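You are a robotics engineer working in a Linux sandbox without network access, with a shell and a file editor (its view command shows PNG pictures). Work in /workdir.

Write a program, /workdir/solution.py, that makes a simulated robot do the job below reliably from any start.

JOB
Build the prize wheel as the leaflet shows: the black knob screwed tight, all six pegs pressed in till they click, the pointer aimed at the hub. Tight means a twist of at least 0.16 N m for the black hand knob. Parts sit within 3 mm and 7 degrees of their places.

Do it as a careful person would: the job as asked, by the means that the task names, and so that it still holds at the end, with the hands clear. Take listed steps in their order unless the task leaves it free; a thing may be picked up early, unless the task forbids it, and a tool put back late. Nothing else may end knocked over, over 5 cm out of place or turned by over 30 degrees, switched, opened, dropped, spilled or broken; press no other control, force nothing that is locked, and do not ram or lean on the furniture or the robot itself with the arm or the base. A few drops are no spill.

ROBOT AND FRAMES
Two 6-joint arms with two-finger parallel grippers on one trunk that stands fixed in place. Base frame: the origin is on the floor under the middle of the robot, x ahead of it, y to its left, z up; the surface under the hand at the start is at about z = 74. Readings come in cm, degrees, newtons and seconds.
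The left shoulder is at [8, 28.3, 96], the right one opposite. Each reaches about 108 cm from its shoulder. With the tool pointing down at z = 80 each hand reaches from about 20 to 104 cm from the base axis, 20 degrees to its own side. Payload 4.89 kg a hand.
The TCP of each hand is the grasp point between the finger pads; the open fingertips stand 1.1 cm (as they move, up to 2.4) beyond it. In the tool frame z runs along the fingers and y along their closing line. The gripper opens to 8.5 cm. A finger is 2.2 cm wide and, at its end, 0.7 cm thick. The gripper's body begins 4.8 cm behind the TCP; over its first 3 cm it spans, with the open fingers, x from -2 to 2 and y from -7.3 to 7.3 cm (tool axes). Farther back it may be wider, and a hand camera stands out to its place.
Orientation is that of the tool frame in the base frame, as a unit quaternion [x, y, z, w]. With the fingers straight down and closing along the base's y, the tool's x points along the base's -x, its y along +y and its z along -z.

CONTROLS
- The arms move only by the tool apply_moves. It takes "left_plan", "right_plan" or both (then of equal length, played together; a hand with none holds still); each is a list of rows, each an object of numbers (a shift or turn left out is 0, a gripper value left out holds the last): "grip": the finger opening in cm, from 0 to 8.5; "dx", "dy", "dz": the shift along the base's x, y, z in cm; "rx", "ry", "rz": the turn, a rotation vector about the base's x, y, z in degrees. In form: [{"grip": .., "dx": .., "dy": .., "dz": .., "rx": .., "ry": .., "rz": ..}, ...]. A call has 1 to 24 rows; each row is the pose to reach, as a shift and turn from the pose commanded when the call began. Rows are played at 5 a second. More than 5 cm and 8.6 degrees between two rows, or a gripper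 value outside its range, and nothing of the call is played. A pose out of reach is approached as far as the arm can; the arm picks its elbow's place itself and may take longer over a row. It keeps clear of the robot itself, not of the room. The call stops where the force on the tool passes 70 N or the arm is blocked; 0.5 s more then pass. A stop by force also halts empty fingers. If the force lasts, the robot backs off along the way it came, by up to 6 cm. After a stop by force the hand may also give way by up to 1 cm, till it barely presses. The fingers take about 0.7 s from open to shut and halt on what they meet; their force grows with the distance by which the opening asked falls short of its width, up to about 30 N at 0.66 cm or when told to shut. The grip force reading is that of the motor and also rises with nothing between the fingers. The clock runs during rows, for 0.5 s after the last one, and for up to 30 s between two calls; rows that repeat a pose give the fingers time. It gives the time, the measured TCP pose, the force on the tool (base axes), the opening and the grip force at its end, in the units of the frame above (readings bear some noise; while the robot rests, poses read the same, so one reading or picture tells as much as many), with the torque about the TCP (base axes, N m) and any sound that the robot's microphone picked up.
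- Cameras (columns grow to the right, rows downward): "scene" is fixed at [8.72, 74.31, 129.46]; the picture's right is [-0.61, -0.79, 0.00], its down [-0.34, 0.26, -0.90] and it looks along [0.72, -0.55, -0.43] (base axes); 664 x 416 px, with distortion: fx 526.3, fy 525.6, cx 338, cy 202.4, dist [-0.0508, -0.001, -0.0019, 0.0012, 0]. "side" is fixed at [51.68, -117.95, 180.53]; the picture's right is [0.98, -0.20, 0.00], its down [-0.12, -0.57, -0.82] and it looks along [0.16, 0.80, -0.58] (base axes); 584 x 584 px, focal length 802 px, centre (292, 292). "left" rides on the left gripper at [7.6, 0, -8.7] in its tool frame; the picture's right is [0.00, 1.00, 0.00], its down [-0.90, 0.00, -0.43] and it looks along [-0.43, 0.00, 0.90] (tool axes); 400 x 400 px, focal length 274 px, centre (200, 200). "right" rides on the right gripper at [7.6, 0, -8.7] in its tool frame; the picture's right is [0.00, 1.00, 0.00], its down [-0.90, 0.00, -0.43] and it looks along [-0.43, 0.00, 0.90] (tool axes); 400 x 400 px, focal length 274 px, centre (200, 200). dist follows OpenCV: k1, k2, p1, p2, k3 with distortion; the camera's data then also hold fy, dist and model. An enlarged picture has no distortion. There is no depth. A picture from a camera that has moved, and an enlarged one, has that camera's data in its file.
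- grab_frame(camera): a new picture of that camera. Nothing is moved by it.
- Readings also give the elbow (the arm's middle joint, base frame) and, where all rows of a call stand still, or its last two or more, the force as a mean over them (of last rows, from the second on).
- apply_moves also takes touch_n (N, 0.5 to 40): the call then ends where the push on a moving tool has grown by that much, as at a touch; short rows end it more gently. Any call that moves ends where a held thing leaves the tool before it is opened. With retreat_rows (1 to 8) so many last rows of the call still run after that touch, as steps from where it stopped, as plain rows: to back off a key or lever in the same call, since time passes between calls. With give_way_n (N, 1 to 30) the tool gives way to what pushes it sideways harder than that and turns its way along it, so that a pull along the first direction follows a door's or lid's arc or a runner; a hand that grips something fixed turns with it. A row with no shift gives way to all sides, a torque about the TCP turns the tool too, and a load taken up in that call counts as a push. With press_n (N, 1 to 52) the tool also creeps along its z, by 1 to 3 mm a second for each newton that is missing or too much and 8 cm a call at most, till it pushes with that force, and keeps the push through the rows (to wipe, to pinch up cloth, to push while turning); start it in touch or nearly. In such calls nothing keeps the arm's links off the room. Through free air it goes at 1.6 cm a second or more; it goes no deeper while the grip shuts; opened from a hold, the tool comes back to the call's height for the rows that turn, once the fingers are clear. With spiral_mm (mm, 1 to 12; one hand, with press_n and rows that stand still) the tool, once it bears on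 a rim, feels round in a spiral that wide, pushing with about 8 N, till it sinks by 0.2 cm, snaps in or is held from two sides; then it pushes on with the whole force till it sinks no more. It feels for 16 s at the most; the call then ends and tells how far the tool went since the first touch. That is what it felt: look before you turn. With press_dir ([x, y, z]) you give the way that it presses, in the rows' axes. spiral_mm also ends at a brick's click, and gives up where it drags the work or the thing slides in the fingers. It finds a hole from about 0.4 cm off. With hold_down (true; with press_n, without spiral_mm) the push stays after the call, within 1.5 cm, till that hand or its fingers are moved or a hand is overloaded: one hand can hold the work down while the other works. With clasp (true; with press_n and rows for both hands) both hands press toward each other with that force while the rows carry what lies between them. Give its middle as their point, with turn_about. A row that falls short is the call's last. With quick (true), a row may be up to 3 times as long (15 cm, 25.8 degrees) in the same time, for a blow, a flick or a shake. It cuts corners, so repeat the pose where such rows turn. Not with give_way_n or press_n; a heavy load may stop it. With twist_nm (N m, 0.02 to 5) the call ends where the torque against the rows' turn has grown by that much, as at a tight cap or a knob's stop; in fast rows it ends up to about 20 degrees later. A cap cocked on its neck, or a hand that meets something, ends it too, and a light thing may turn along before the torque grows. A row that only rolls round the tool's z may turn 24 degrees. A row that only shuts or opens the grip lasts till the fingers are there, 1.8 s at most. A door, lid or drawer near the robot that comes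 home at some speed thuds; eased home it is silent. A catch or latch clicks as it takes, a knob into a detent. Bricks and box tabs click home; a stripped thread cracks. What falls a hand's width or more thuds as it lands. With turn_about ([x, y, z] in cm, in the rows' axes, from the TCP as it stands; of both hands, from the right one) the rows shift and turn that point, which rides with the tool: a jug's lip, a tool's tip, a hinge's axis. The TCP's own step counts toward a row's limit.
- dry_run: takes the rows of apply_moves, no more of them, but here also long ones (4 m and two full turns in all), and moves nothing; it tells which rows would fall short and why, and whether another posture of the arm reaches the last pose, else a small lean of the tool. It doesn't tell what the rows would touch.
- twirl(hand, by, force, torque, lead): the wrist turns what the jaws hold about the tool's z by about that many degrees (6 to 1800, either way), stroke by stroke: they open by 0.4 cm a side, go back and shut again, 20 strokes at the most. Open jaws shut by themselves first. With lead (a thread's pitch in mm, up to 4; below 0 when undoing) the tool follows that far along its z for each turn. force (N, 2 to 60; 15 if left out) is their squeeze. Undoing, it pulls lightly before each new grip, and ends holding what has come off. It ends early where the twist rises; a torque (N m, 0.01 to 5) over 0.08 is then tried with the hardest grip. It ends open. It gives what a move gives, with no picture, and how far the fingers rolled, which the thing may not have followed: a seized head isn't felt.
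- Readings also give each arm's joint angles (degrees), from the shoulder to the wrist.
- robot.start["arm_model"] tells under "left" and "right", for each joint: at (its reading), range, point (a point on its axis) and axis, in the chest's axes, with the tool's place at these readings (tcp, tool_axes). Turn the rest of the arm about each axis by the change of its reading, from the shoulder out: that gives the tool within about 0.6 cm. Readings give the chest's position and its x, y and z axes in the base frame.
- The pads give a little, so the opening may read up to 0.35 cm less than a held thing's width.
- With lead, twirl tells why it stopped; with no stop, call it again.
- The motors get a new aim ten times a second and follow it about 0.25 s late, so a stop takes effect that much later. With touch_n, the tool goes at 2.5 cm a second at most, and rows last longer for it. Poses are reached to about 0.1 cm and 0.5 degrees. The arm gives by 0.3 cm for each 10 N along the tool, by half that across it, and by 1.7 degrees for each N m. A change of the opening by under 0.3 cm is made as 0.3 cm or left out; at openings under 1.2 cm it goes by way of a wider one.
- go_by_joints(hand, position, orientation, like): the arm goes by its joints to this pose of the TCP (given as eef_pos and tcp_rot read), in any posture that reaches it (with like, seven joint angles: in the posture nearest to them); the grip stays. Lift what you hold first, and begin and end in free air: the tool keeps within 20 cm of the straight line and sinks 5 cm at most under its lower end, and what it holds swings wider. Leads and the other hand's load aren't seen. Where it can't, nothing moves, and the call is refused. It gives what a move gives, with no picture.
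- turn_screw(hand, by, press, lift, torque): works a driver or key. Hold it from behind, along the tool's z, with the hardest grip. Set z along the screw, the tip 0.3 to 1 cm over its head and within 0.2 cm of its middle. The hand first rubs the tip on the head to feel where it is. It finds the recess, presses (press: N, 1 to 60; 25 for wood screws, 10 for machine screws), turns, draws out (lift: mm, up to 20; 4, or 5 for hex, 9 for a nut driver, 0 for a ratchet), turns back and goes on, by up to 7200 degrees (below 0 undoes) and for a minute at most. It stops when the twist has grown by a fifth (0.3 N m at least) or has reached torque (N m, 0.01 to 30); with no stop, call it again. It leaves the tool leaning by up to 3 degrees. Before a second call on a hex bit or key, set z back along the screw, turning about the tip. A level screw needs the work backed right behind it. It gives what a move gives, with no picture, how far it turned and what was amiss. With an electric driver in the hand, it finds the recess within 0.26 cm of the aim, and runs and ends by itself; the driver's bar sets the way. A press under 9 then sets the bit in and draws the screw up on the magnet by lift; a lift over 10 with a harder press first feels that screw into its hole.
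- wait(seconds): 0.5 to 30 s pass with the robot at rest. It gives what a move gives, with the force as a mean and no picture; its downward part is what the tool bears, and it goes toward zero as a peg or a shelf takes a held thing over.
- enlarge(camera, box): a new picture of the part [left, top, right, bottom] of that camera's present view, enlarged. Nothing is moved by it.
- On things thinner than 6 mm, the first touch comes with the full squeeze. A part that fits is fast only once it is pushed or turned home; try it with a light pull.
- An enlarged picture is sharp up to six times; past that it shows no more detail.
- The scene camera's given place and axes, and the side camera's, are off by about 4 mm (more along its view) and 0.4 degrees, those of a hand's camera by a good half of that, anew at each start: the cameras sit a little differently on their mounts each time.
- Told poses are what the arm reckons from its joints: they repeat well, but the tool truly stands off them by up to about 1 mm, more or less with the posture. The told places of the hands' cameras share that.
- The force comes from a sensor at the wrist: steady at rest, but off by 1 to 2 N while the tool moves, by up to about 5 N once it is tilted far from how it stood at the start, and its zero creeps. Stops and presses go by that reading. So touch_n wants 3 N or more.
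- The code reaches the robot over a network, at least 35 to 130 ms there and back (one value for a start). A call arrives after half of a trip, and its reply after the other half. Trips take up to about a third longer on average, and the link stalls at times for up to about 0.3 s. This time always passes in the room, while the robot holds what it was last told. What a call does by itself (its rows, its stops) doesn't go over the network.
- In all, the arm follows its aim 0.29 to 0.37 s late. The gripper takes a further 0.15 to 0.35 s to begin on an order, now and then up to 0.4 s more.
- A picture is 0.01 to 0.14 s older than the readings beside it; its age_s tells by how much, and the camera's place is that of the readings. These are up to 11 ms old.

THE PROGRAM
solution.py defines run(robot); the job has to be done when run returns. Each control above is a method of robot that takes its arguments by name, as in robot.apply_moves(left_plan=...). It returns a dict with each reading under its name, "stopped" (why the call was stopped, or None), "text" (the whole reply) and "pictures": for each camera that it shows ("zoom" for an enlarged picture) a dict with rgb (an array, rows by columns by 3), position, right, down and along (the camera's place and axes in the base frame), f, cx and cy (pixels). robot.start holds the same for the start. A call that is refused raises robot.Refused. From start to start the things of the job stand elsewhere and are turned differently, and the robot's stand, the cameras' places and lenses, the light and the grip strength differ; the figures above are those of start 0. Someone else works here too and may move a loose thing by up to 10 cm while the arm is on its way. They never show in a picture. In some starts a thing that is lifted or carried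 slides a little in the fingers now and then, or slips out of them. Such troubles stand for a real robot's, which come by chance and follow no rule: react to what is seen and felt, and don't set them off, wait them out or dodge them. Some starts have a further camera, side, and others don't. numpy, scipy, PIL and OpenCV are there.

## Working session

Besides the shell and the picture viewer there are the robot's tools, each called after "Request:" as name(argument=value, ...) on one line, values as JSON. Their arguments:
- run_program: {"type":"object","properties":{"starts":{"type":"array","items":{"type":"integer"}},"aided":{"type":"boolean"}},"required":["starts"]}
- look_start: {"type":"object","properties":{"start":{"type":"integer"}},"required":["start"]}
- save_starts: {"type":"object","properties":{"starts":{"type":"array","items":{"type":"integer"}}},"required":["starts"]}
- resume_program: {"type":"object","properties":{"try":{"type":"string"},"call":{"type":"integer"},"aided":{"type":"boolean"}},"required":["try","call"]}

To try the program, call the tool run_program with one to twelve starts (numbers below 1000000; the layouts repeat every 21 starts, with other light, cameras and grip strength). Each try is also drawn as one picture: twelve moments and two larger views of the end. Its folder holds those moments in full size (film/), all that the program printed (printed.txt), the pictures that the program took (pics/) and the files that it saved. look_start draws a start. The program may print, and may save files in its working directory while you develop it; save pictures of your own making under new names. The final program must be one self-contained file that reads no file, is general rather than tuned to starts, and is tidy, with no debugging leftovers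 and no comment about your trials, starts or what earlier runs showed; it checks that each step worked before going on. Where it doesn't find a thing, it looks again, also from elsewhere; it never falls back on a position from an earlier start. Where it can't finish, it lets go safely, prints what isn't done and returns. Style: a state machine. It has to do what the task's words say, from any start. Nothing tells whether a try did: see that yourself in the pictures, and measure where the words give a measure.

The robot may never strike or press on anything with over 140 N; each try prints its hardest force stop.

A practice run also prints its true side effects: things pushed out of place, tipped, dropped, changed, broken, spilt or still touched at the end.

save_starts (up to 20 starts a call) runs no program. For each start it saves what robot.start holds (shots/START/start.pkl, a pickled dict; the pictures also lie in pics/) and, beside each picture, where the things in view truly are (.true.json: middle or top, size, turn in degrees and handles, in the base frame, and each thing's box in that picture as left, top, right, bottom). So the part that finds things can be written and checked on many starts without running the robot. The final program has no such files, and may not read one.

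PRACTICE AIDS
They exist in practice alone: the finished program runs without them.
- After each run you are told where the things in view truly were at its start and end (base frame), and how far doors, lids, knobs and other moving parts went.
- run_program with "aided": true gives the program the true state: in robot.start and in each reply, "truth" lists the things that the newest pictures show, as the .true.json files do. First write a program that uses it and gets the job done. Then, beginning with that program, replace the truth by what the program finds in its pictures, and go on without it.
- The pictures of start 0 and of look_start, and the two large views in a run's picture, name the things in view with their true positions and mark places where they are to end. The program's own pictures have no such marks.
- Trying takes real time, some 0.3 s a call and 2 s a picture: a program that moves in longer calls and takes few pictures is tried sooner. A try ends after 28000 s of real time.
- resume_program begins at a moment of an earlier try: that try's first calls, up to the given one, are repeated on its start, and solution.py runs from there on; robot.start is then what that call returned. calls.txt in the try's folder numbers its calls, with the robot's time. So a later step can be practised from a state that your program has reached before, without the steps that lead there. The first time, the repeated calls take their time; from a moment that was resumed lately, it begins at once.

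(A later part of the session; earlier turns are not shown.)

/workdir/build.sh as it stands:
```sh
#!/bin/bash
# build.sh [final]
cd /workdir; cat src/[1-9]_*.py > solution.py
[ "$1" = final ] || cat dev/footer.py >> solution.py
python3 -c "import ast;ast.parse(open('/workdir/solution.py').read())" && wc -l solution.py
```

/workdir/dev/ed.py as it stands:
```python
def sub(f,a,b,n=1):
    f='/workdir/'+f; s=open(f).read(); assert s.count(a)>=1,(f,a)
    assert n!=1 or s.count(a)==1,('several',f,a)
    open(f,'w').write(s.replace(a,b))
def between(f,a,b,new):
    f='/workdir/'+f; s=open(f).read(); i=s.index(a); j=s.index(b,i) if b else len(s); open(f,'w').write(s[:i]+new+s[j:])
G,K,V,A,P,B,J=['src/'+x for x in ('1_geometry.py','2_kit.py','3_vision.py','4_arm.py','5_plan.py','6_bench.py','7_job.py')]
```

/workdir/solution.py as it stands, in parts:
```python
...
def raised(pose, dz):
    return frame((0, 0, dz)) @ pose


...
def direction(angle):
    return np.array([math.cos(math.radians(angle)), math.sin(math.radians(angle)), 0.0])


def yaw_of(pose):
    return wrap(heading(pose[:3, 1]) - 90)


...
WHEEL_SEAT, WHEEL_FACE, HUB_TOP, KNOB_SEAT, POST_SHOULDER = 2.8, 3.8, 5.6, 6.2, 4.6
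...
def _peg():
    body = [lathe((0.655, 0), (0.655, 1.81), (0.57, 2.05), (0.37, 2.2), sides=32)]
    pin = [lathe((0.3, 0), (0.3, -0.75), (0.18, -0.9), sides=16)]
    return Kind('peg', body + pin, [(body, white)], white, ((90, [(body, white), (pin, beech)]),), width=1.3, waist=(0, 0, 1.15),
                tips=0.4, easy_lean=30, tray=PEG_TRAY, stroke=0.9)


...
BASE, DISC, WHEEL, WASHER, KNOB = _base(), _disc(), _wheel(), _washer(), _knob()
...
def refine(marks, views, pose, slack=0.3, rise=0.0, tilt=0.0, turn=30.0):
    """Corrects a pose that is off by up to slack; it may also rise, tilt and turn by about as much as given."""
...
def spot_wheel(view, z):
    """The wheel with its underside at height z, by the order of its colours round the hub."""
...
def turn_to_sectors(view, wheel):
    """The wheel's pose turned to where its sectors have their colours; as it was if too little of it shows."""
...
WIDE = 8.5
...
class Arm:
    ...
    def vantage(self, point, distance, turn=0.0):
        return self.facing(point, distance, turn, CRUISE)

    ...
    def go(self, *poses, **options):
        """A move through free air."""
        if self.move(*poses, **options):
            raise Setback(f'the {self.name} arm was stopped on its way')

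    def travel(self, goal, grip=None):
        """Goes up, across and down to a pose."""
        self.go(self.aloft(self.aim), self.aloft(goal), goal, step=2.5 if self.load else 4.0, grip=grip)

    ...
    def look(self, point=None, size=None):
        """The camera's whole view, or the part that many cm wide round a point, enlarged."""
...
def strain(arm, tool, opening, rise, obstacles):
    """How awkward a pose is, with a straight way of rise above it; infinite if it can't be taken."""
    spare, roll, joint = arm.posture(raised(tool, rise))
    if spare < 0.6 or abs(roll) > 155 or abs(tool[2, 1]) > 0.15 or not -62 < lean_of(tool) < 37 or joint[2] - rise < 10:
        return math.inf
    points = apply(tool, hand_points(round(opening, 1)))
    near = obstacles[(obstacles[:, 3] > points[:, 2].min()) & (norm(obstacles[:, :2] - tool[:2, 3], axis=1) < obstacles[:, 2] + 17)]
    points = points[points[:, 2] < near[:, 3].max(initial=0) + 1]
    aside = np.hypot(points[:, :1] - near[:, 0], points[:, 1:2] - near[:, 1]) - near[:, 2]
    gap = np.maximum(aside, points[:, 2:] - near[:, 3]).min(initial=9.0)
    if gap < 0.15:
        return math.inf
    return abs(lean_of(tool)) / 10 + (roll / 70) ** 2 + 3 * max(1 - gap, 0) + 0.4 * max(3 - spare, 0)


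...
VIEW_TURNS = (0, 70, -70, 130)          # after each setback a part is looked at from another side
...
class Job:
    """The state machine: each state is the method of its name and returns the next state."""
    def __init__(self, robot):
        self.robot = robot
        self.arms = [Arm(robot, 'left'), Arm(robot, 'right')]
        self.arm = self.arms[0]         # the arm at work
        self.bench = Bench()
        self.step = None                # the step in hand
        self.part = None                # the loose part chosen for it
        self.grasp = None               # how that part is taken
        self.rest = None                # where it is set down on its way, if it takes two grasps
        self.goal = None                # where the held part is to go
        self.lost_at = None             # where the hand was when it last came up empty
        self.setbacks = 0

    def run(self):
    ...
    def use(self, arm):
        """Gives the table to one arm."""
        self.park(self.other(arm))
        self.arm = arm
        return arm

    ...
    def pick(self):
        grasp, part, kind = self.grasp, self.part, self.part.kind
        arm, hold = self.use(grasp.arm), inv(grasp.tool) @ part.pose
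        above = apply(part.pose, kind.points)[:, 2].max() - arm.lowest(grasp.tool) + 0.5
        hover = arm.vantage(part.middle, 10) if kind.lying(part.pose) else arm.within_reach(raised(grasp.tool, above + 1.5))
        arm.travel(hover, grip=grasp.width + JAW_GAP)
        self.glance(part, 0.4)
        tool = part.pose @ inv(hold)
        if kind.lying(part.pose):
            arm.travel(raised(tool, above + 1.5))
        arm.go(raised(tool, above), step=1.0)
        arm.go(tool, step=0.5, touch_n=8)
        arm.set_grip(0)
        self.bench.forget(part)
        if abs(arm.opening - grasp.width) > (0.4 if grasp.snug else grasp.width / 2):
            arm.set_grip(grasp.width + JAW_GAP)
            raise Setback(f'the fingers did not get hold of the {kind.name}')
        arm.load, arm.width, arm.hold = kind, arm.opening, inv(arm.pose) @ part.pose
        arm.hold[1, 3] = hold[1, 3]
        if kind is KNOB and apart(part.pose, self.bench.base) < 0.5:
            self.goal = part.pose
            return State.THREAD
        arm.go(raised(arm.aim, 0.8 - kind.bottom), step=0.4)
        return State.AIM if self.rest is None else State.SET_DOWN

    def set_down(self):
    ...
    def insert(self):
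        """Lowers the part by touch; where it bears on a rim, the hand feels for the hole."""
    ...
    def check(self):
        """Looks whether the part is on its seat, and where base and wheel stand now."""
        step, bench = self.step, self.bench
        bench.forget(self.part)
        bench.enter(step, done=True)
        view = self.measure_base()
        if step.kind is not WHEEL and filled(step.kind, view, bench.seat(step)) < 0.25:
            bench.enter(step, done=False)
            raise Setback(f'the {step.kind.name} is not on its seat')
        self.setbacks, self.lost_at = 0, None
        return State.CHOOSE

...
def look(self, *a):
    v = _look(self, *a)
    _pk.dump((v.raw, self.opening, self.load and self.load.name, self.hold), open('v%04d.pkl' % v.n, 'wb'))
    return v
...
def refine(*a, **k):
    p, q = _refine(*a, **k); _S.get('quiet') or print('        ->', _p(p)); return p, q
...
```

View /workdir/dev/a.png

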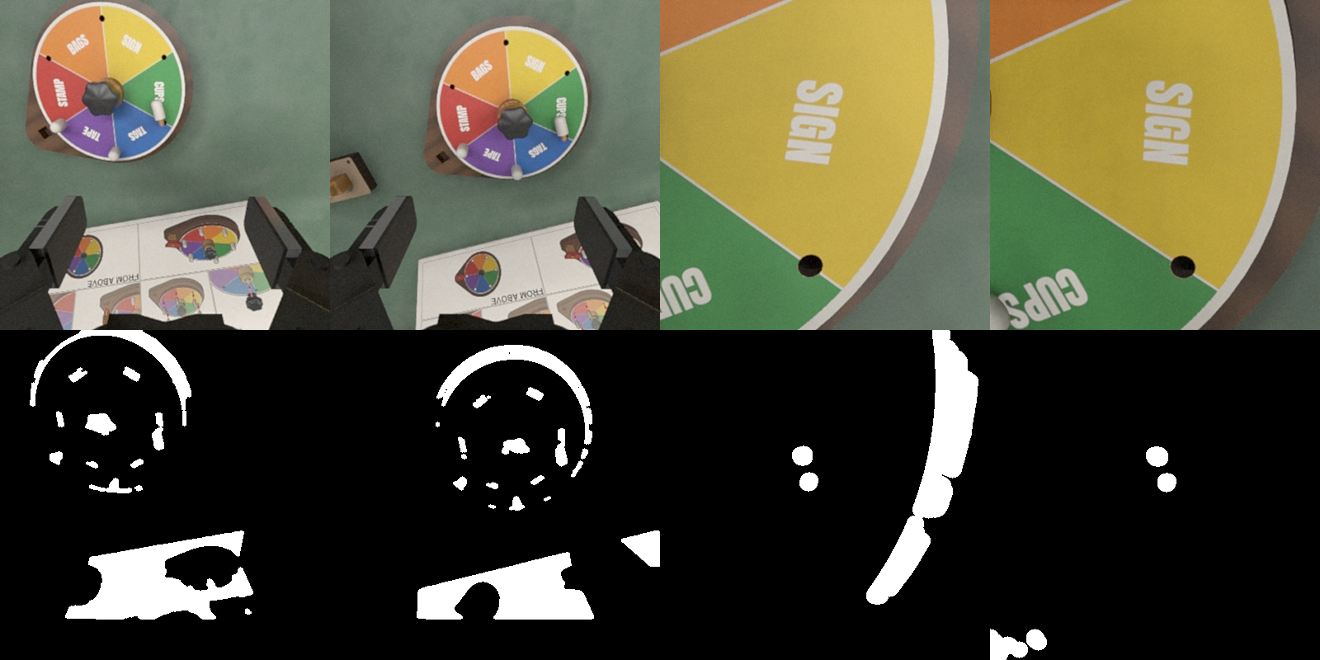

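```bash
cd /workdir; python3 - <<'EOF'
import sys; sys.path.insert(0,'dev')
from ed import *
sub(P,"3 * max(1 - gap, 0) + 0.4 * max(3 - spare, 0)","3 * max(1 - gap, 0) + 0.4 * max(3 - spare, 0) + 3 * max(1.6 - spare, 0)")
sub(K,'''((90, [(body, white), (pin, beech)]),), width=1.3, waist=(0, 0, 1.15),
                tips=0.4,''','''((90, [(body, white), (pin, beech)]),), fallen_fit=0.5, width=1.3,
                waist=(0, 0, 1.15), tips=0.4,''')
sub(J,'''        arm.go(raised(arm.aim, 0.8 - kind.bottom), step=0.4)
''','''        arm.go(raised(arm.aim, 0.8 - kind.bottom), step=0.4)
        self.lost_at = None
''')
sub(J,"        self.setbacks, self.lost_at = 0, None\n","        self.setbacks = 0\n")
EOF
cat > dev/exp_wheel.py <<'EOF'

def run(robot):
    robot.start['pictures'] = {n: robot.grab_frame(camera=n)['pictures'][n] for n in ('left', 'right')}
    job = Job(robot); arm = job.use(job.arms[0]); arm.colour = None
    arm.travel(arm.vantage(np.array([82, 8, 0.]), 22), grip=WIDE)
    v = arm.look(); wheel = spot_wheel(v, WHEEL_SEAT)[0][0]; wheel = refine(WHEEL.marks[:1], [v], wheel, 0.8, turn=0)[0]; wheel = turn_to_sectors(v, wheel)
    _pk.dump(wheel, open('wheel.pkl', 'wb'))
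    for turn in VIEW_TURNS:
        arm.travel(arm.vantage(wheel[:3, 3], 16, turn), grip=WIDE)
        arm.look()
        for a in range(0, 360, 90): arm.look(wheel[:3, 3] + 4.5 * direction(yaw_of(arm.pose) + 45 + a) + (0, 0, 1), 12)
EOF
./build.sh; cat dev/exp_wheel.py >> solution.py; grep -n "^press: " -A3 runs/030_start2*/log.txt runs/029_start24/log.txt | grep "#" | cut -c1-90; grep -n "^check: " -A3 runs/029_start24/log.txt | grep "#" | cut -c1-90
```

```text
1809 solution.py
runs/030_start24/log.txt-311-   #219 t536 l {'touch_n': 7} [92.30 1.80 12.90 y-16.8 l14.8]
runs/030_start24/log.txt-312-   #220 t537 l  [88.51 2.99 22.64 y-16.7 l10.1] F[-0.5 -0.5 -
runs/030_start27/log.txt-319-   #228 t550 l {'touch_n': 7} [87.37 8.02 12.72 y-13.9 l-0.1]
runs/030_start27/log.txt-320-   #229 t552 l  [85.38 8.52 22.93 y-13.9 l4.9] F[ 0.4 -0.1  0
runs/030_start27/log.txt-385-   #272 t638 l {'touch_n': 7} [87.41 8.06 12.73 y-13.8 l0.0] 
runs/030_start27/log.txt-386-   #273 t640 l  [85.44 8.55 22.86 y-13.8 l5.0] F[0.1 0.5 0. ]
runs/030_start27/log.txt-549-   #378 t844 l {'touch_n': 7} [84.70 15.10 12.75 y-9.8 l0.1] 
runs/030_start27/log.txt-550-   #379 t845 l  [84.70 15.07 22.98 y-9.6 l-0.2] F[-0.2 -0.4 -
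runs/030_start27/log.txt-664-   #439 t951 l {'touch_n': 7} [84.72 15.03 12.68 y-9.4 l-0.1]
runs/030_start27/log.txt-665-   #440 t953 l  [84.69 15.04 22.98 y-9.4 l-0.2] F[ 1.1  0.  -
runs/030_start27/log.txt-843-   #574 t1225 l {'touch_n': 7} [75.63 3.39 12.69 y-19.3 l-0.2
runs/030_start27/log.txt-844-   #575 t1227 l  [75.66 3.40 22.97 y-19.3 l-0.3] F[ 0.9  0.  
491-   #338 t774 l {'touch_n': 7} [85.03 4.11 21.82 y-16.6 l4.6] F[-0.2  0.1 -0.9] T[-0.06
492-   #339 t775 l  [85.00 4.08 22.98 y-16.6 l-0.3] F[-0.1  0.1 -0.7] T[-0.06, -0.01, -0.0
693-   #490 t1085 r {'touch_n': 7} [83.27 2.21 21.59 y21.0 l9.7] F[-0.3  0.1 -1.1] T[0.0, 
694-   #491 t1087 r  [81.36 1.51 22.89 y21.1 l4.9] F[ 0.   0.2 -0.9] T[-0.01, -0.02, 0.01]
817-   #571 t1259 r {'touch_n': 7} [83.25 2.31 21.67 y21.0 l10.1] F[-0.5  0.5 -1.3] T[-0.0
818-   #572 t1261 r  [81.40 1.55 22.89 y21.1 l5.1] F[ 0.4  0.4 -1.4] T[-0.05, 0.01, 0.0] o
```

Request:
resume_program(try="030_start27", call=381)

```text
start 27: the program ran to its end; ended at 868 s after 29 calls; force stops 0; side effects: none; picture: runs/031_start27/film.png
truly, at the start (base frame, cm): walnut wheel base middle [80.9, 7.5, 77.6], turned -70.0 degrees; white bearing disc middle [63.1, 7.8, 74.4], turned -5.0 degrees; rainbow wheel middle [75.9, 35.2, 75.4], turned -99.0 degrees; thick brass washer middle [83.7, -26.6, 76.3], turned 88.0 degrees; square pointer post middle [83.5, -16.3, 77.3], turned -90.0 degrees; red pointer middle [83.1, -21.5, 76.6], turned 0.0 degrees; white wheel peg middle [66.2, -18.4, 76.2], turned -90.0 degrees; white wheel peg middle [70.8, -18.4, 76.2], turned -90.0 degrees; white wheel peg middle [66.2, -23.0, 76.2], turned -90.0 degrees; white wheel peg middle [70.8, -23.0, 76.2], turned -90.0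 degrees; white wheel peg middle [66.2, -27.6, 76.2], turned -90.0 degrees; white wheel peg middle [70.8, -27.6, 76.2], turned -90.0 degrees; black hand knob middle [64.6, -11.5, 75.3], turned 131.0 degrees
truly, at the end (base frame, cm): walnut wheel base middle [80.8, 7.5, 77.6], turned -70.0 degrees; white bearing disc middle [80.1, 9.3, 76.4], turned 0.0 degrees; rainbow wheel middle [80.1, 9.2, 78.2], turned -69.0 degrees; thick brass washer middle [80.1, 9.2, 79.8], turned 154.0 degrees; square pointer post middle [83.5, -16.3, 77.3], turned -90.0 degrees; red pointer middle [83.1, -21.5, 76.6], turned 0.0 degrees; white wheel peg middle [60.3, -6.3, 74.7], turned 57.0 degrees; white wheel peg middle [87.4, 8.1, 78.4], turned -58.0 degrees; white wheel peg middle [60.5, 5.2, 74.6], turned -108.0 degrees; white wheel peg middle [70.8, -23.0, 76.2], turned -90.0 degrees; white wheel peg middle [83.3, 14.5, 78.4], turned -85.0 degrees; white wheel peg middle [82.8, 2.3, 78.4], turned -62.0 degrees; black hand knob middle [80.1, 9.3, 81.5], turned 174.0 degrees; leaflet middle [111.2, 8.0, 87.3], turned -87.0 degrees
```

```bash
cd /workdir && ls && ls src dev runs | head -150 && wc -l src/*
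```

```text
build.sh
dev
pics
runs
shots
solution.py
src
start0
dev:
a.png
all.txt
b.png
base.py
brief.py
drops.py
e1.py
e2.py
e3.py
e4.py
e5.py
e6.py
ed.py
exp_drop.py
exp_force.py
exp_press.py
exp_wheel.py
footer.py
holds.py
hues.pkl
hues.py
hues2.py
knobforce.py
knobturn.py
load.py
m0.png
m1.png
m2.png
m3.png
mkdrop.sh
mont.py
reach.py
sheet.py
sol_keep.py
src_v019
src_v021
src_v025
t1.py
t10.py
t11.py
t12.py
t13.py
t14.py
t15.py
t16.py
t17.py
t18.py
t19.py
t2.py
t20.py
t21.py
t22.py
t23.py
t24.py
t25.py
t26.py
t27.py
t28.py
t3.py
t4.py
t5.py
t6.py
t7.py
t8.py
t9.py
vis.py

runs:
002_start3
003_start0
004_start0
005_start4
006_start7
007_start7
008_start7
009_start7
010_start7
011_start7
012_start0
012_start1
013_start0
013_start1
013_start2
013_start3
013_start4
013_start5
014_start0
015_start0
016_start0
017_start1
017_start2
017_start3
017_start4
017_start5
017_start6
017_start8
017_start9
018_start10
018_start11
018_start12
019_start10
019_start11
019_start12
020_start13
020_start17
020_start2
021_start14
021_start17
021_start7
022_start15
022_start16
022_start17
022_start18
023_start15
023_start17
023_start18
023_start19
024_start21
024_start29
024_start32
024_start34
024_start35
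024_start38
025_start29
025_start32
025_start33
025_start37
026_start22
026_start23
027_start22
027_start23
028_start22
028_start24
028_start25
028_start26
029_start24
029_start27
030_start24
030_start27
031_start27

src:
1_geometry.py
2_kit.py
3_vision.py
4_arm.py
5_plan.py
6_bench.py
7_job.py
  125 src/1_geometry.py
  197 src/2_kit.py
  344 src/3_vision.py
  226 src/4_arm.py
  161 src/5_plan.py
  175 src/6_bench.py
  482 src/7_job.py
 1710 total
```

```bash
cd /workdir && cat build.sh && cat src/1_*.py src/2_*.py
```

```text
#!/bin/bash
# build.sh [final]
cd /workdir; cat src/[1-9]_*.py > solution.py
[ "$1" = final ] || cat dev/footer.py >> solution.py
python3 -c "import ast;ast.parse(open('/workdir/solution.py').read())" && wc -l solution.py
"""Builds the prize wheel: disc, wheel, washer, knob, six pegs, post and pointer, in the leaflet's order.

Parts are found with the hand cameras by fitting their outlines, carried by whichever hand
reaches both ends, and set in by touch. Lengths are in cm, angles in degrees, poses are 4 x 4
matrices in the base frame, but with heights counted from the table. A part's origin is the
middle of the face that it sits on.
"""
import enum
import functools
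import itertools
import math
from dataclasses import dataclass

import cv2
import numpy as np
from numpy.linalg import inv, norm
from scipy import ndimage, signal
from scipy.optimize import least_squares
from scipy.spatial.transform import Rotation


# ---------------------------------------------------------------------------- geometry

def frame(xyz=(0, 0, 0), yaw=0.0, pitch=0.0):
    """The pose at xyz that is turned about z by yaw, then about its own y by pitch."""
    cy, sy = math.cos(math.radians(yaw)), math.sin(math.radians(yaw))
    cp, sp = math.cos(math.radians(pitch)), math.sin(math.radians(pitch))
    return np.array([[cy * cp, -sy, cy * sp, xyz[0]],
                     [sy * cp, cy, sy * sp, xyz[1]],
                     [-sp, 0.0, cp, xyz[2]],
                     [0.0, 0.0, 0.0, 1.0]])


def posed(xyz, axes):
    pose = frame(xyz)
    pose[:3, :3] = axes
    return pose


def nudge(xyz, rotvec):
    return posed(xyz, Rotation.from_rotvec(rotvec, degrees=True).as_matrix())


def raised(pose, dz):
    return frame((0, 0, dz)) @ pose


def tool_at(xyz, yaw=0.0, lean=0.0):
    """A tool pose with a level closing line; the fingers lean from straight down toward the heading yaw."""
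    return frame(xyz, yaw, 180.0 - lean)


def apply(pose, points):
    return np.asarray(points, float) @ pose[:3, :3].T + pose[:3, 3]


def wrap(angle, period=360.0):
    return (angle + period / 2) % period - period / 2


def heading(vector):
    return math.degrees(math.atan2(vector[1], vector[0]))


def direction(angle):
    return np.array([math.cos(math.radians(angle)), math.sin(math.radians(angle)), 0.0])


def yaw_of(pose):
    return wrap(heading(pose[:3, 1]) - 90)


def lean_of(tool):
    return math.degrees(math.atan2(tool[:3, 2] @ direction(yaw_of(tool)), -tool[2, 2]))


def tilt_of(pose):
    return math.degrees(math.acos(np.clip(pose[2, 2], -1, 1)))


def upturned(pose):
    return tilt_of(pose) > 135


def turned(pose, angle, point):
    """The pose turned about the upright through a point."""
    return frame(point, angle) @ frame(-np.asarray(point)) @ pose


def apart(a, b):
    """The level distance between two poses."""
    return norm(a[:2, 3] - b[:2, 3])


def ramp(value, low, high):
    return np.clip((value - low) / (high - low), 0, 1)


def band(value, *corners):
    """0 outside the outer two of four corners, and 1 between the inner two."""
    return ramp(value, *corners[:2]) - ramp(value, *corners[2:])


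def lathe(*profile, at=(0, 0), sides=48):
    """The corners of a convex turned body, given as (radius, height) pairs."""
    a = np.arange(sides) * 2 * np.pi / sides
    return np.vstack([np.c_[at[0] + r * np.cos(a), at[1] + r * np.sin(a), np.full(sides, z)] for r, z in profile])


def prism(corners, *heights):
    return np.array([(x, y, z) for z in heights for x, y in corners], float)


def block(*profile, at=(0, 0)):
    """The corners of a convex square body, given as (side, height) pairs."""
    return np.array([(at[0] + i * side / 2, at[1] + j * side / 2, z)
                     for side, z in profile for i in (-1, 1) for j in (-1, 1)], float)


def star(*heights):
    """The knob's six-lobed head as convex pieces; a hollow lies toward x."""
    rim = [direction(a)[:2] * (1.657 - 0.131 * math.cos(math.radians(6 * a))) for a in np.arange(0, 367.5, 7.5)]
    return [prism([-0.2 * rim[i + 1], *rim[i:i + 3]], *heights) for i in range(0, 48, 2)]


# ---------------------------------------------------------------------------- the kit

def tint(view, red, blue, red_spread, blue_spread):
    """How well each pixel matches a hue, from 0 to 1. Hues are log ratios against the table's green."""
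    return np.exp(-0.5 * (((view.red - red) / red_spread) ** 2 + ((view.blue - blue) / blue_spread) ** 2))


def cloth(view):
    return tint(view, 0.0, 0.0, 0.10, 0.14)


def off_cloth(view):
    return 1 - cloth(view)


def white(view):
    return tint(view, 0.215, 0.10, 0.09, 0.11) * ramp(view.light, -0.9, -0.4)


def bright(view):
    return white(view) * ramp(view.light, -0.2, 0.2)


def black(view):
    return tint(view, 0.22, 0.17, 0.11, 0.11)


def dull_black(view):
    return ramp(view.red + view.blue, 0.1, 0.3) * ramp(-np.abs(view.red - view.blue), -0.3, -0.15) * ramp(-view.light, -0.45, -0.1)


def dark(view):
    return ramp(np.median(view.light) - view.light, 0.35, 1.1)


def glossy_black(view):
    return np.maximum(dull_black(view), dark(view))


def walnut(view):
    return band(view.red, 0.15, 0.4, 0.75, 0.95) * band(view.blue, -0.55, -0.35, 0.05, 0.2)


def birch(view):
    return tint(view, 0.35, -0.05, 0.07, 0.09)


def beech(view):
    return band(view.red, 0.36, 0.46, 0.68, 0.8) * band(view.blue, -0.7, -0.55, -0.26, -0.14)


def brass(view):
    return ramp(-view.blue, 0.25, 0.7) * band(view.red, 0.05, 0.25, 0.85, 1.1)


def scarlet(view):
    return ramp(view.red, 0.6, 1.1) * ramp(-np.abs(view.blue), -0.6, -0.35)


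def painted(view):
    """The wheel's face with its white rim, against the table, the base or its own dark side."""
    face = np.maximum(bright(view), ramp(np.hypot(view.red - 0.3, view.blue), 0.45, 0.7) * ramp(view.light, -0.5, -0.1))
    return cv2.morphologyEx(face, cv2.MORPH_CLOSE, cv2.getStructuringElement(cv2.MORPH_ELLIPSE, (7, 7)))


SECTOR_HUES = ((0.64, 0.91), (-0.42, 0.70), (-0.54, -0.49), (0.35, -1.10), (0.76, -0.82), (1.37, 0.03))

PEG_TRAY, PARTS_TRAY = 1.55, 2.05
BASE_TOP, AXLE_TOP, SOCKET = 2.0, 7.2, 11.2
WHEEL_SEAT, WHEEL_FACE, HUB_TOP, KNOB_SEAT, POST_SHOULDER = 2.8, 3.8, 5.6, 6.2, 4.6
LEVELS = (0.0, PEG_TRAY, PARTS_TRAY, WHEEL_FACE)        # what a loose part can rest on
HOLE_RING = 7.4
THREAD_PITCH = 0.125
FAIR_FIT = 0.62             # the share of a part's outline that has to be found in a picture


@dataclass(frozen=True, eq=False)
class Kind:
    name: str
    solid: list             # convex pieces of the whole body
    marks: list             # (pieces, colour): the outlines by which it is located
    blob: object = None     # the colour by which it is first noticed
    fallen: tuple = ()      # (tilt, marks) for each way in which it can lie after a fall
    fallen_fit: float = FAIR_FIT    # how well those marks have to fit
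    width: float = 0.0      # between the pads
    waist: tuple = (0, 0, 0)    # the point that the pads close on
    tips: float = 0.0       # height of the fingertips over its origin when held
    grips: tuple = ()       # headings in its own frame at which the pads lie flat; none for a round one
    period: int = 0         # the least turn that brings it onto itself; 0 for a round one
    easy_lean: int = 0      # the fingers lean farther than this only where they must
    tray: float = 0.0       # height of its tray
    stroke: float = 0.0     # the way from first touch to its seat

    def points(self):
        return np.vstack(self.solid)

    @property
    def radius(self):
        return norm(self.points[:, :2], axis=1).max()

    @property
    def top(self):
        return self.points[:, 2].max()

    @property
    def bottom(self):
        return self.points[:, 2].min()

    def lying(self, pose):
        return bool(self.fallen) and tilt_of(pose) > 30

    def marks_in(self, pose):
        return min([(0, self.marks), *self.fallen], key=lambda way: abs(way[0] - tilt_of(pose)))[1]

    def fits(self, pose, quality):
        return quality > (self.fallen_fit if self.lying(pose) else FAIR_FIT)

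    def turn_spread(self, pose):
        """How far a fit may turn the part; not at all if it looks the same at every turn."""
        return 30.0 * bool(self.period or self.lying(pose))

    def lowest(self, pose):
        return apply(pose, self.points)[:, 2].min()

    def resting(self, pose, level):
        """The pose moved up or down till the part rests on a level."""
        return raised(pose, level - self.lowest(pose))

    def off_level(self, pose):
        """How far the part would have to rise to rest on the nearest level, or to stand in a hole there."""
        heights = [self.lowest(pose)] + [pose[2, 3]] * (not self.lying(pose))
        return min((level - z for level in LEVELS for z in heights), key=abs)


def _base():
    rounds = np.linspace((9.98, 0.0), (2.72, 10.99), 6)
    slab = [lathe((r, 0), (r, BASE_TOP), at=(x, 0), sides=96) for r, x in rounds]
    return Kind('base', slab + [lathe((0.6, BASE_TOP), (0.6, AXLE_TOP))], [([np.vstack([slab[0], slab[-1]])], off_cloth)])


def _disc():
    body = [lathe((2.6, 0), (2.6, 0.8))]
    return Kind('disc', body, [(body, white)], white, width=5.2, waist=(0, 0, 0.5), tips=0.12, easy_lean=10, stroke=AXLE_TOP - BASE_TOP)


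def _wheel():
    hub = [lathe((1.667, 1.0), (1.667, 2.7), (1.567, 2.8))]
    holes = [lathe((0.3, 1.0), at=HOLE_RING * direction(a), sides=16) for a in range(0, 360, 60)]
    marks = [([lathe((8.81, 1.0), sides=96)], painted), (holes, dark), (hub, beech)]
    return Kind('wheel', [lathe((8.8, 0), (8.8, 1.0), sides=96)] + hub, marks, width=3.31, waist=(0, 0, 2.0), tips=1.2, period=360,
                easy_lean=15, stroke=AXLE_TOP - WHEEL_SEAT)


def _washer():
    body = [lathe((1.4, 0), (1.4, 0.5))]
    return Kind('washer', body, [(body, brass)], brass, width=2.8, waist=(0, 0, 0.35), tips=0.03, easy_lean=6, tray=PARTS_TRAY,
                stroke=AXLE_TOP - HUB_TOP)


def _knob():
    """On its side it can lie at any roll, so there its head counts as round, and fits less well."""
    body = [lathe((1.0, 0), (1.0, 1.2)), lathe((1.69, 1.2), (1.69, 2.38))]
    fallen = ((58, [(body, glossy_black)]), (90, [(body, glossy_black)]), (180, [(star(1.2), black)]))
    return Kind('knob', body + [lathe((1.2, 2.38), (0.8, 2.6))], [(star(2.38), black)], glossy_black, fallen, fallen_fit=0.47,
                width=3.42, waist=(0, 0, 1.8), tips=1.0, grips=tuple(range(0, 360, 60)), period=60, stroke=AXLE_TOP - KNOB_SEAT)


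def _peg():
    body = [lathe((0.655, 0), (0.655, 1.81), (0.57, 2.05), (0.37, 2.2), sides=32)]
    pin = [lathe((0.3, 0), (0.3, -0.75), (0.18, -0.9), sides=16)]
    return Kind('peg', body + pin, [(body, white)], white, ((90, [(body, white), (pin, beech)]),), fallen_fit=0.5, width=1.3,
                waist=(0, 0, 1.15), tips=0.4, easy_lean=30, tray=PEG_TRAY, stroke=0.9)


def _post():
    body = [block((2.0, 0), (2.0, 2.52)), block((1.1, 2.52), (1.1, 3.6), (0.72, 3.8))]
    tenon = [block((1.4, 0), (1.4, -1.22), (1.1, -1.4))]
    return Kind('post', body + tenon, [(body, beech)], beech, ((90, [(body + tenon, beech)]),), width=2.0, waist=(0, 0, 1.9), tips=1.2,
                grips=(0, 90, 180, 270), period=90, easy_lean=30, tray=PARTS_TRAY, stroke=1.4)


def _pointer():
    """The tip lies toward -x."""
    head = [(-2.92, 0), (-1.11, 1.4), (-1.11, -1.4)]
    halves = [[(-1.4, 1.1 * s), (2.2, 1.1 * s), (1.71, 0), (-1.4, -1.1 * s)] for s in (1, -1)]
    body = [prism(corners, 0, 1.0) for corners in [head] + halves]
    return Kind('pointer', body, [(body, scarlet)], scarlet, width=2.2, waist=(0.45, 0, 0.55), tips=0.1, grips=(0, 180), period=360,
                easy_lean=10, tray=PARTS_TRAY, stroke=1.2)


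BASE, DISC, WHEEL, WASHER, KNOB = _base(), _disc(), _wheel(), _washer(), _knob()
PEG, POST, POINTER = _peg(), _post(), _pointer()
PEG_HOLE = [([lathe((0.307, 0), sides=24)], dark)]
POST_HOLE = [([block((1.425, 0))], dark)]
```

```bash
cd /workdir && cp -r src dev/src_v031 && cat src/3_*.py
```

```text
# ---------------------------------------------------------------------------- seeing

def table_colour(rgb):
    """The table's mean colour in a picture, or None if too little of it shows."""
    soft = cv2.blur(rgb.astype(np.float32), (5, 5))
    r, g, b = soft.transpose(2, 0, 1)
    green = (g > 1.08 * r) & (g < 1.5 * r) & (g > 1.02 * b) & (g < 1.45 * b) & (g > 30)
    return np.median(soft[green], axis=0) if green.mean() > 0.08 else None


class View:
    """A hand camera's picture, split into hue and lightness, with the poses of camera and tool."""

    def __init__(self, picture, colour, tool, mount):
        self.tool, self.eye = tool, tool @ mount
        self.focal, self.centre = picture['f'], np.array([picture['cx'], picture['cy']])
        soft = (cv2.GaussianBlur(picture['rgb'].astype(np.float32), (0, 0), 1.0) + 4) / (np.float32(colour) + 4)
        self.channels = cv2.split(soft)
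        self.red = np.log(soft[..., 0] / soft[..., 1])
        self.blue = np.log(soft[..., 2] / soft[..., 1])
        self.light = np.log(soft.max(axis=2))
        self.hidden = np.zeros(self.light.shape, np.uint8)
        self.maps = {}

    def map(self, colour):
        if colour not in self.maps:
            self.maps[colour] = np.float32(colour(self))
        return self.maps[colour]

    def pixels(self, in_camera):
        return in_camera[..., :2] / np.maximum(in_camera[..., 2:], 0.5) * self.focal + self.centre

    def project(self, points):
        return self.pixels(apply(inv(self.eye), points))

    def onto(self, pixel, z):
        """The point at height z that a pixel shows."""
        ray = self.eye[:3, :3] @ np.r_[(pixel - self.centre) / self.focal, 1.0]
        return self.eye[:3, 3] + ray * (z - self.eye[2, 3]) / min(ray[2], -1e-3)

    def scale(self, point):
        """Pixels for each cm at a point."""
        return self.focal / max(apply(inv(self.eye), point)[2], 1.0)

    def cover(self, pieces, pose):
        """The pixels that a body covers."""
        mask = np.zeros_like(self.hidden)
        for piece in pieces:
            hull = cv2.convexHull(np.float32(self.project(apply(pose, piece))))
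            cv2.fillConvexPoly(mask, np.int32(np.round((hull - 0.5) * 16)), 1, shift=4)
        return mask

    def hide(self, pieces, pose):
        self.hidden |= cv2.dilate(self.cover(pieces, pose), np.ones((7, 7), np.uint8))

    def shows(self, points):
        px = self.project(points)
        return ((px > 2) & (px < np.array(self.light.shape[::-1]) - 2)).all(axis=-1) & (sample(self.hidden, px) < 0.1)

    def at(self, colour, points):
        return sample(self.map(colour), self.project(points))

    def floor_plan(self, z, cell=0.4, span=36.0):
        """A grid of points at height z round what the camera looks at; x runs down the rows."""
        middle = self.onto(np.array(self.light.shape[::-1]) / 2, z)
        steps = np.arange(-span, span, cell)
        x, y = np.meshgrid(middle[0] + steps, middle[1] + steps, indexing='ij')
        return np.stack([x, y, np.full_like(x, z)], axis=-1)


def sample(image, px):
    px = np.asarray(px, np.float32)
    if px.size == 0:
        return np.zeros(px.shape[:-1])
    grid = px.reshape(len(px) if px.ndim > 1 else 1, -1, 2) - 0.5
    values = cv2.remap(np.float32(image), grid, None, cv2.INTER_LINEAR, borderMode=cv2.BORDER_REPLICATE)
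    return values.reshape(px.shape[:-1])


@dataclass
class Trace:
    """Points of a body's outline and where a picture shows the edge at each of them."""
    view: View
    points: np.ndarray
    edges: np.ndarray
    normals: np.ndarray
    weights: np.ndarray

    def gaps(self, in_camera):
        return ((self.view.pixels(apply(in_camera, self.points)) - self.edges) * self.normals).sum(axis=1)


def outline(view, pieces, in_camera, spacing=4.0):
    """Points along a body's visible silhouette, with their pixels and outward normals."""
    points, normals = [], []
    for piece in pieces:
        px = view.pixels(apply(in_camera, piece))
        start = cv2.convexHull(np.float32(px), returnPoints=False).ravel()
        end = np.roll(start, -1)
        side = px[end] - px[start]
        length = norm(side, axis=1) + 1e-9
        way = np.r_[0, np.cumsum(length)]
        count = int(np.clip(way[-1] / spacing, 12, 300))
        along = (np.arange(count) + 0.5) * way[-1] / count
        i = np.searchsorted(way, along) - 1
        share = ((along - way[i]) / length[i])[:, None]
        points.append(piece[start[i]] * (1 - share) + piece[end[i]] * share)
        normals.append(np.c_[side[i, 1], -side[i, 0]] / length[i, None])
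    points, normals = np.vstack(points), np.vstack(normals)
    px = view.pixels(apply(in_camera, points))
    pose = view.eye @ in_camera
    keep = view.shows(apply(pose, points)) & (sample(view.cover(pieces, pose), px + 2 * normals) < 0.3)
    return points[keep], px[keep], normals[keep]


def falls(image, px, normals, reach):
    """How much an image drops outward, at each whole pixel up to reach across an outline."""
    profile = sample(image, px[:, None] + np.arange(-reach - 3, reach + 4.0)[:, None] * normals[:, None])
    return sum(k * profile[:, i:i + 2 * reach + 1] for i, k in enumerate((0.25, 0.4, 0.35, 0, -0.35, -0.4, -0.25)))


def trace(view, pieces, colour, in_camera, reach):
    """Seeks, up to reach pixels across the outline, where the colour ends; with no colour, any edge."""
    points, px, normals = outline(view, pieces, in_camera)
    if colour:
        fall = falls(view.map(colour), px, normals, reach)
    else:
        fall = 1.5 * norm([falls(c, px, normals, reach) for c in view.channels], axis=0) / np.exp(sample(view.light, px))[:, None]
    rows = np.arange(len(px))
    best = np.argmax(fall * (1 - 0.3 * np.linspace(-1, 1, 2 * reach + 1) ** 2), axis=1)
    peak = np.clip(best, 1, 2 * reach - 1)
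    before, at, after = fall[rows, peak - 1], fall[rows, peak], fall[rows, peak + 1]
    offset = peak - reach + np.clip(0.5 * (before - after) / np.minimum(before - 2 * at + after, -1e-6), -1, 1)
    return Trace(view, points, px + offset[:, None] * normals, normals, ramp(fall[rows, best], 0.08, 0.35))


def solve(traces, place, values, spread, softness=1.0):
    """The values that lay the outlines on their edges; place(values, view) is the body's pose in a camera."""
    def residuals(v):
        return np.concatenate([t.gaps(place(v, t.view)) * t.weights for t in traces] + [v / spread])
    return least_squares(residuals, values, loss='cauchy', f_scale=softness, x_scale=np.minimum(spread, 1), max_nfev=15).x


def fit(marks, views, place, spread, reach=12, values=None):
    """Fits outlines by colour from coarse to fine, then by contrast, which is sharper.

    Returns the values and the share of the outline that lies where its colour ends.
    """
    def traces(px, by_colour=True):
        return [trace(v, pieces, by_colour and colour, place(values, v), px) for v in views for pieces, colour in marks]
    spread = np.array(spread, float)
    values = np.zeros(len(spread)) if values is None else values
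    for px in (reach, max(reach * 2 // 3, 5), max(reach // 3, 5)):
        values = solve(traces(px), place, values, spread, max(2.0, px / 4))
    for px in (4, 2):
        values = solve(traces(px, by_colour=False), place, values, spread)
    hits = np.concatenate([(np.abs(t.gaps(place(values, t.view))) < 3.5) * t.weights for t in traces(5)])
    return values, hits.sum() / max(len(hits), 20)


def refine(marks, views, pose, slack=0.3, rise=0.0, tilt=0.0, turn=30.0):
    """Corrects a pose that is off by up to slack; it may also rise, tilt and turn by about as much as given."""
    def moved(v):
        return frame(pose[:3, 3]) @ nudge(v[:3], v[3:]) @ posed((0, 0, 0), pose[:3, :3])
    reach = int(np.clip(slack * max(v.scale(pose[:3, 3]) for v in views), 4, 45))
    spread = np.maximum([5, 5, rise, tilt, tilt, turn], 1e-4)
    values, quality = fit(marks, views, lambda v, view: inv(view.eye) @ moved(v), spread, reach)
    return moved(values), quality


def triangulate(kind, views, pose):
    """A part's place in two views and how well it fits, given a pose that is right as far as the first one tells."""
    marks = kind.marks_in(pose)
    pieces, colour = marks[0]
    ray = apply(pose, np.vstack(pieces)).mean(axis=0) - views[0].eye[:3, 3]
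    evidence = (views[1].map(kind.blob or colour) - 0.4) * (1 - views[1].hidden)
    poses = [frame(ray / ray[2] * dz) @ pose for dz in np.arange(-2.4, 4.1, 0.2)]
    pose = max(poses, key=lambda p: (evidence * views[1].cover(pieces, p)).sum() / views[1].scale(p[:3, 3]) ** 2)
    for slack in (0.08 * kind.radius + 0.3, 0.2):
        pose, quality = refine(marks, views, pose, slack, rise=1.0, turn=kind.turn_spread(pose))
    return pose, quality


def measure(kind, views, guesses):
    """The best of some guesses at a part's pose, corrected by two views, and how well it fits."""
    for guess in [pose for pose in guesses if kind.lying(pose)]:
        guesses = guesses + [turned(guess, 180, apply(guess, np.vstack(kind.marks_in(guess)[0][0])).mean(axis=0))]
    pose, quality = max((triangulate(kind, views, guess) for guess in guesses),
                        key=lambda o: o[1] - 0.25 * min(abs(kind.off_level(o[0])), 1) - 0.04 * kind.lying(o[0]))
    if quality < 0.85:
        tilted, better = refine(kind.marks_in(pose), views, pose, 0.08 * kind.radius + 0.3, 1.0, 5.0, kind.turn_spread(pose))
        if better > quality + 0.12:
            return tilted, better
    error = kind.off_level(pose)
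    if abs(error) < (0.5 if kind.lying(pose) else 0.25):
        pose = refine(kind.marks_in(pose), views, raised(pose, error), 0.2, turn=kind.turn_spread(pose))[0]
    return pose, quality


def filled(kind, view, pose):
    """How much of a part's place has its colour in a view."""
    pieces, colour = kind.marks_in(pose)[0]
    cover = view.cover(pieces, pose)
    return (view.map(kind.blob or colour) * cover).sum() / cover.sum() if cover.any() else 1.0


def fit_mount(kind, views, pose):
    """The camera's pose on its hand and a resting part's pose that agree with all views, and how well they do."""
    pieces = kind.marks[0][0]
    mount = inv(views[0].tool) @ views[0].eye
    spread = np.array([5, 5, 5, 0.5, 0.5, 1.0, 1, 1, 1])

    def place(v, view):
        return inv(view.tool @ mount @ nudge(v[3:6], v[6:])) @ frame(v[:3]) @ pose
    pairs = []
    for view in views:
        expected = centroid(view.cover(pieces, pose))
        patches = [centroid(mask) for mask in blobs(view, kind.blob) if mask.sum() > 0.3 * view.cover(pieces, pose).sum()]
        shift = min(patches, key=lambda c: norm(c - expected), default=expected) - expected
        pairs.append((view, view.project(pose[:3, 3]) + shift))
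    values = least_squares(lambda v: np.concatenate([(view.pixels(place(v, view)[:3, 3]) - px) / 4 for view, px in pairs] + [v / spread]),
                           np.zeros(9), loss='soft_l1').x
    values, quality = fit(kind.marks, views, place, spread, 18, values)
    return mount @ nudge(values[3:6], values[6:]), frame(values[:3]) @ pose, quality


def blobs(view, colour):
    """The solid patches of a colour, as masks; small holes count with them, and thin lines and letters don't count."""
    mask = (view.map(colour) > 0.45) & (view.hidden == 0)
    scale = view.scale(view.onto(np.array(mask.shape) / 2, 0))
    holes = ndimage.label(ndimage.binary_fill_holes(ndimage.binary_dilation(mask)) & ~ndimage.binary_dilation(mask))[0]
    mask |= ndimage.binary_dilation((holes > 0) & (np.bincount(holes.ravel())[holes] < 6 * scale ** 2), iterations=2)
    brush = cv2.getStructuringElement(cv2.MORPH_ELLIPSE, (2 * max(int(0.25 * scale), 2) + 1,) * 2)
    labels, count = ndimage.label(cv2.morphologyEx(np.uint8(mask), cv2.MORPH_OPEN, brush))
    sizes = np.bincount(labels.ravel())
    return [np.uint8(labels == i) for i in range(1, count + 1) if sizes[i] >= 20]


def centroid(mask):
    m = cv2.moments(mask, binaryImage=True)
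    return np.array([m['m10'], m['m01']]) / max(m['m00'], 1) + 0.5


def share_round(view, mask, colour):
    """How much of what lies round a patch has a colour."""
    gap = int(2 + 0.08 * math.sqrt(mask.sum()))
    distance = cv2.distanceTransform(1 - mask, cv2.DIST_L2, 3)
    ring = (distance > gap) & (distance < 2.5 * gap) & (view.hidden == 0)
    return (view.map(colour)[ring] > 0.3).sum() / max(ring.sum(), 1)


def overlay(view, mask, pieces, pose):
    """Slides a body at its height onto a patch. Returns its pose and how well the two cover each other."""
    z = apply(pose, np.vstack(pieces))[:, 2].mean()
    target = view.onto(centroid(mask), z)
    pose = frame((*(target - pose[:3, 3])[:2], 0)) @ pose
    pose = frame(target - view.onto(centroid(view.cover(pieces, pose)), z)) @ pose
    cover = view.cover(pieces, pose) & (1 - view.hidden)
    return pose, (cover & mask).sum() / max((cover | mask).sum(), 1)


def match_patch(kind, view, mask, pose):
    """Slides and turns a small part at its height till it best explains a patch. Returns its pose and how well it does."""
    pieces = kind.solid if kind is KNOB else kind.marks_in(pose)[0][0]
    period = 360 if kind.lying(pose) else kind.period
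    pose, score = overlay(view, mask, pieces, pose)
    if score > 0.3 and period:
        pose, score = max((overlay(view, mask, pieces, frame(yaw=a) @ pose) for a in range(0, period, 10)), key=lambda o: o[1])
    return pose, score * view.shows(apply(pose, np.vstack(pieces))).mean()


def sector_maps(view):
    return [tint(view, red, blue, 0.22, 0.28) for red, blue in SECTOR_HUES]


def spot_wheel(view, z):
    """The wheel with its underside at height z, by the order of its colours round the hub."""
    grid = view.floor_plan(z + 1.0)
    px, seen = view.project(grid), view.shows(grid)
    phases = sum(sample(hue, px) * np.exp(-1j * math.radians(30 + 60 * k)) for k, hue in enumerate(sector_maps(view)))
    steps = np.arange(-21, 22) * 0.4
    offsets = steps[:, None] + 1j * steps[None, :]
    kernel = np.exp(1j * np.angle(offsets)) * (np.abs(offsets) > 2.5) * (np.abs(offsets) < 8.3)
    match = signal.fftconvolve(phases * seen, kernel[::-1, ::-1], mode='same') / np.abs(kernel).sum()
    best = np.unravel_index(np.abs(match).argmax(), match.shape)
    if abs(match[best]) < 0.28:
        return []
    return [(frame((*grid[best][:2], z), math.degrees(np.angle(match[best]))), abs(match[best]))]


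def turn_to_sectors(view, wheel):
    """The wheel's pose turned to where its sectors have their colours; as it was if too little of it shows."""
    angles = np.arange(0, 360, 0.5)
    rings = wheel[:3, 3] + np.array([[r * direction(a) + (0, 0, 1) for r in np.arange(3.5, 8.4, 0.5)] for a in angles])
    seen = view.shows(rings)
    if seen.mean() < 0.3:
        return wheel
    shares = [(sample(hue, view.project(rings)) * seen).sum(axis=1) for hue in sector_maps(view)]
    match = sum(np.roll(share, -120 * k - i) for k, share in enumerate(shares) for i in range(120))
    return frame(wheel[:3, 3], angles[ndimage.gaussian_filter1d(match, 3, mode='wrap').argmax()] - 0.25)


def spot_axle(view):
    """The bare base's axle, as the middle of a round of walnut with the table about it."""
    grid = view.floor_plan(BASE_TOP)
    wood, green = (np.float32(view.at(colour, grid) * view.shows(grid)) for colour in (walnut, cloth))
    steps = np.arange(-30, 31) * 0.4
    radii = np.hypot(steps[:, None], steps[None, :])
    inside, border = (np.float32(mask) / mask.sum() for mask in (radii < 9.8, (radii > 10.2) & (radii < 12)))
    match = cv2.filter2D(wood - green, -1, inside) * np.sqrt(np.maximum(cv2.filter2D(green, -1, border), 0))
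    best = np.unravel_index(match.argmax(), match.shape)
    return [(frame((*grid[best][:2], 0)), match[best])] if match[best] > 0.35 else []


def turn_to_nose(view, axle):
    """The base's pose about an axle, turned to where the most walnut stands out."""
    nose = np.array([(x, y, BASE_TOP) for x in np.arange(10.3, 13.4, 0.3) for y in np.linspace(-1, 1, 9) * (14.2 - x) * 0.85])
    poses = [frame((*axle[:2, 3], 0), yaw) for yaw in range(0, 360, 4)]
    points = np.array([apply(pose, nose) for pose in poses])
    wood = view.at(walnut, points) * (1 - view.at(birch, points)) - view.at(cloth, points)
    return poses[(wood * view.shows(points)).mean(axis=1).argmax()]


def tray_edges(view):
    """The trays' edges in a view, as rows of (x, y, radius, top)."""
    grid = view.floor_plan(PARTS_TRAY, cell=0.3, span=15.0)
    tray = ndimage.binary_opening((view.at(birch, grid) > 0.4) & view.shows(grid), np.ones((3, 3)))
    edge = grid[tray & ~ndimage.binary_erosion(tray)]
    return np.c_[edge[:, :2], np.full(len(edge), 0.25), edge[:, 2]]


def free_spots(view, radius):
    """Places with bare table that far all round, the roomiest and nearest first."""
    grid = view.floor_plan(0.0)
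    free = (view.at(cloth, grid) > 0.2) & view.shows(grid)
    room = 0.4 * ndimage.distance_transform_edt(np.pad(ndimage.binary_closing(free), 1))[1:-1, 1:-1]
    points, room = grid[room > radius][:, :2], room[room > radius]
    spots = []
    for point in points[np.argsort(0.2 * (points[:, 0] + np.abs(points[:, 1])) - np.minimum(room, radius + 2))]:
        if all(norm(point - spot) > 5 for spot in spots):
            spots.append(point)
    return spots
```

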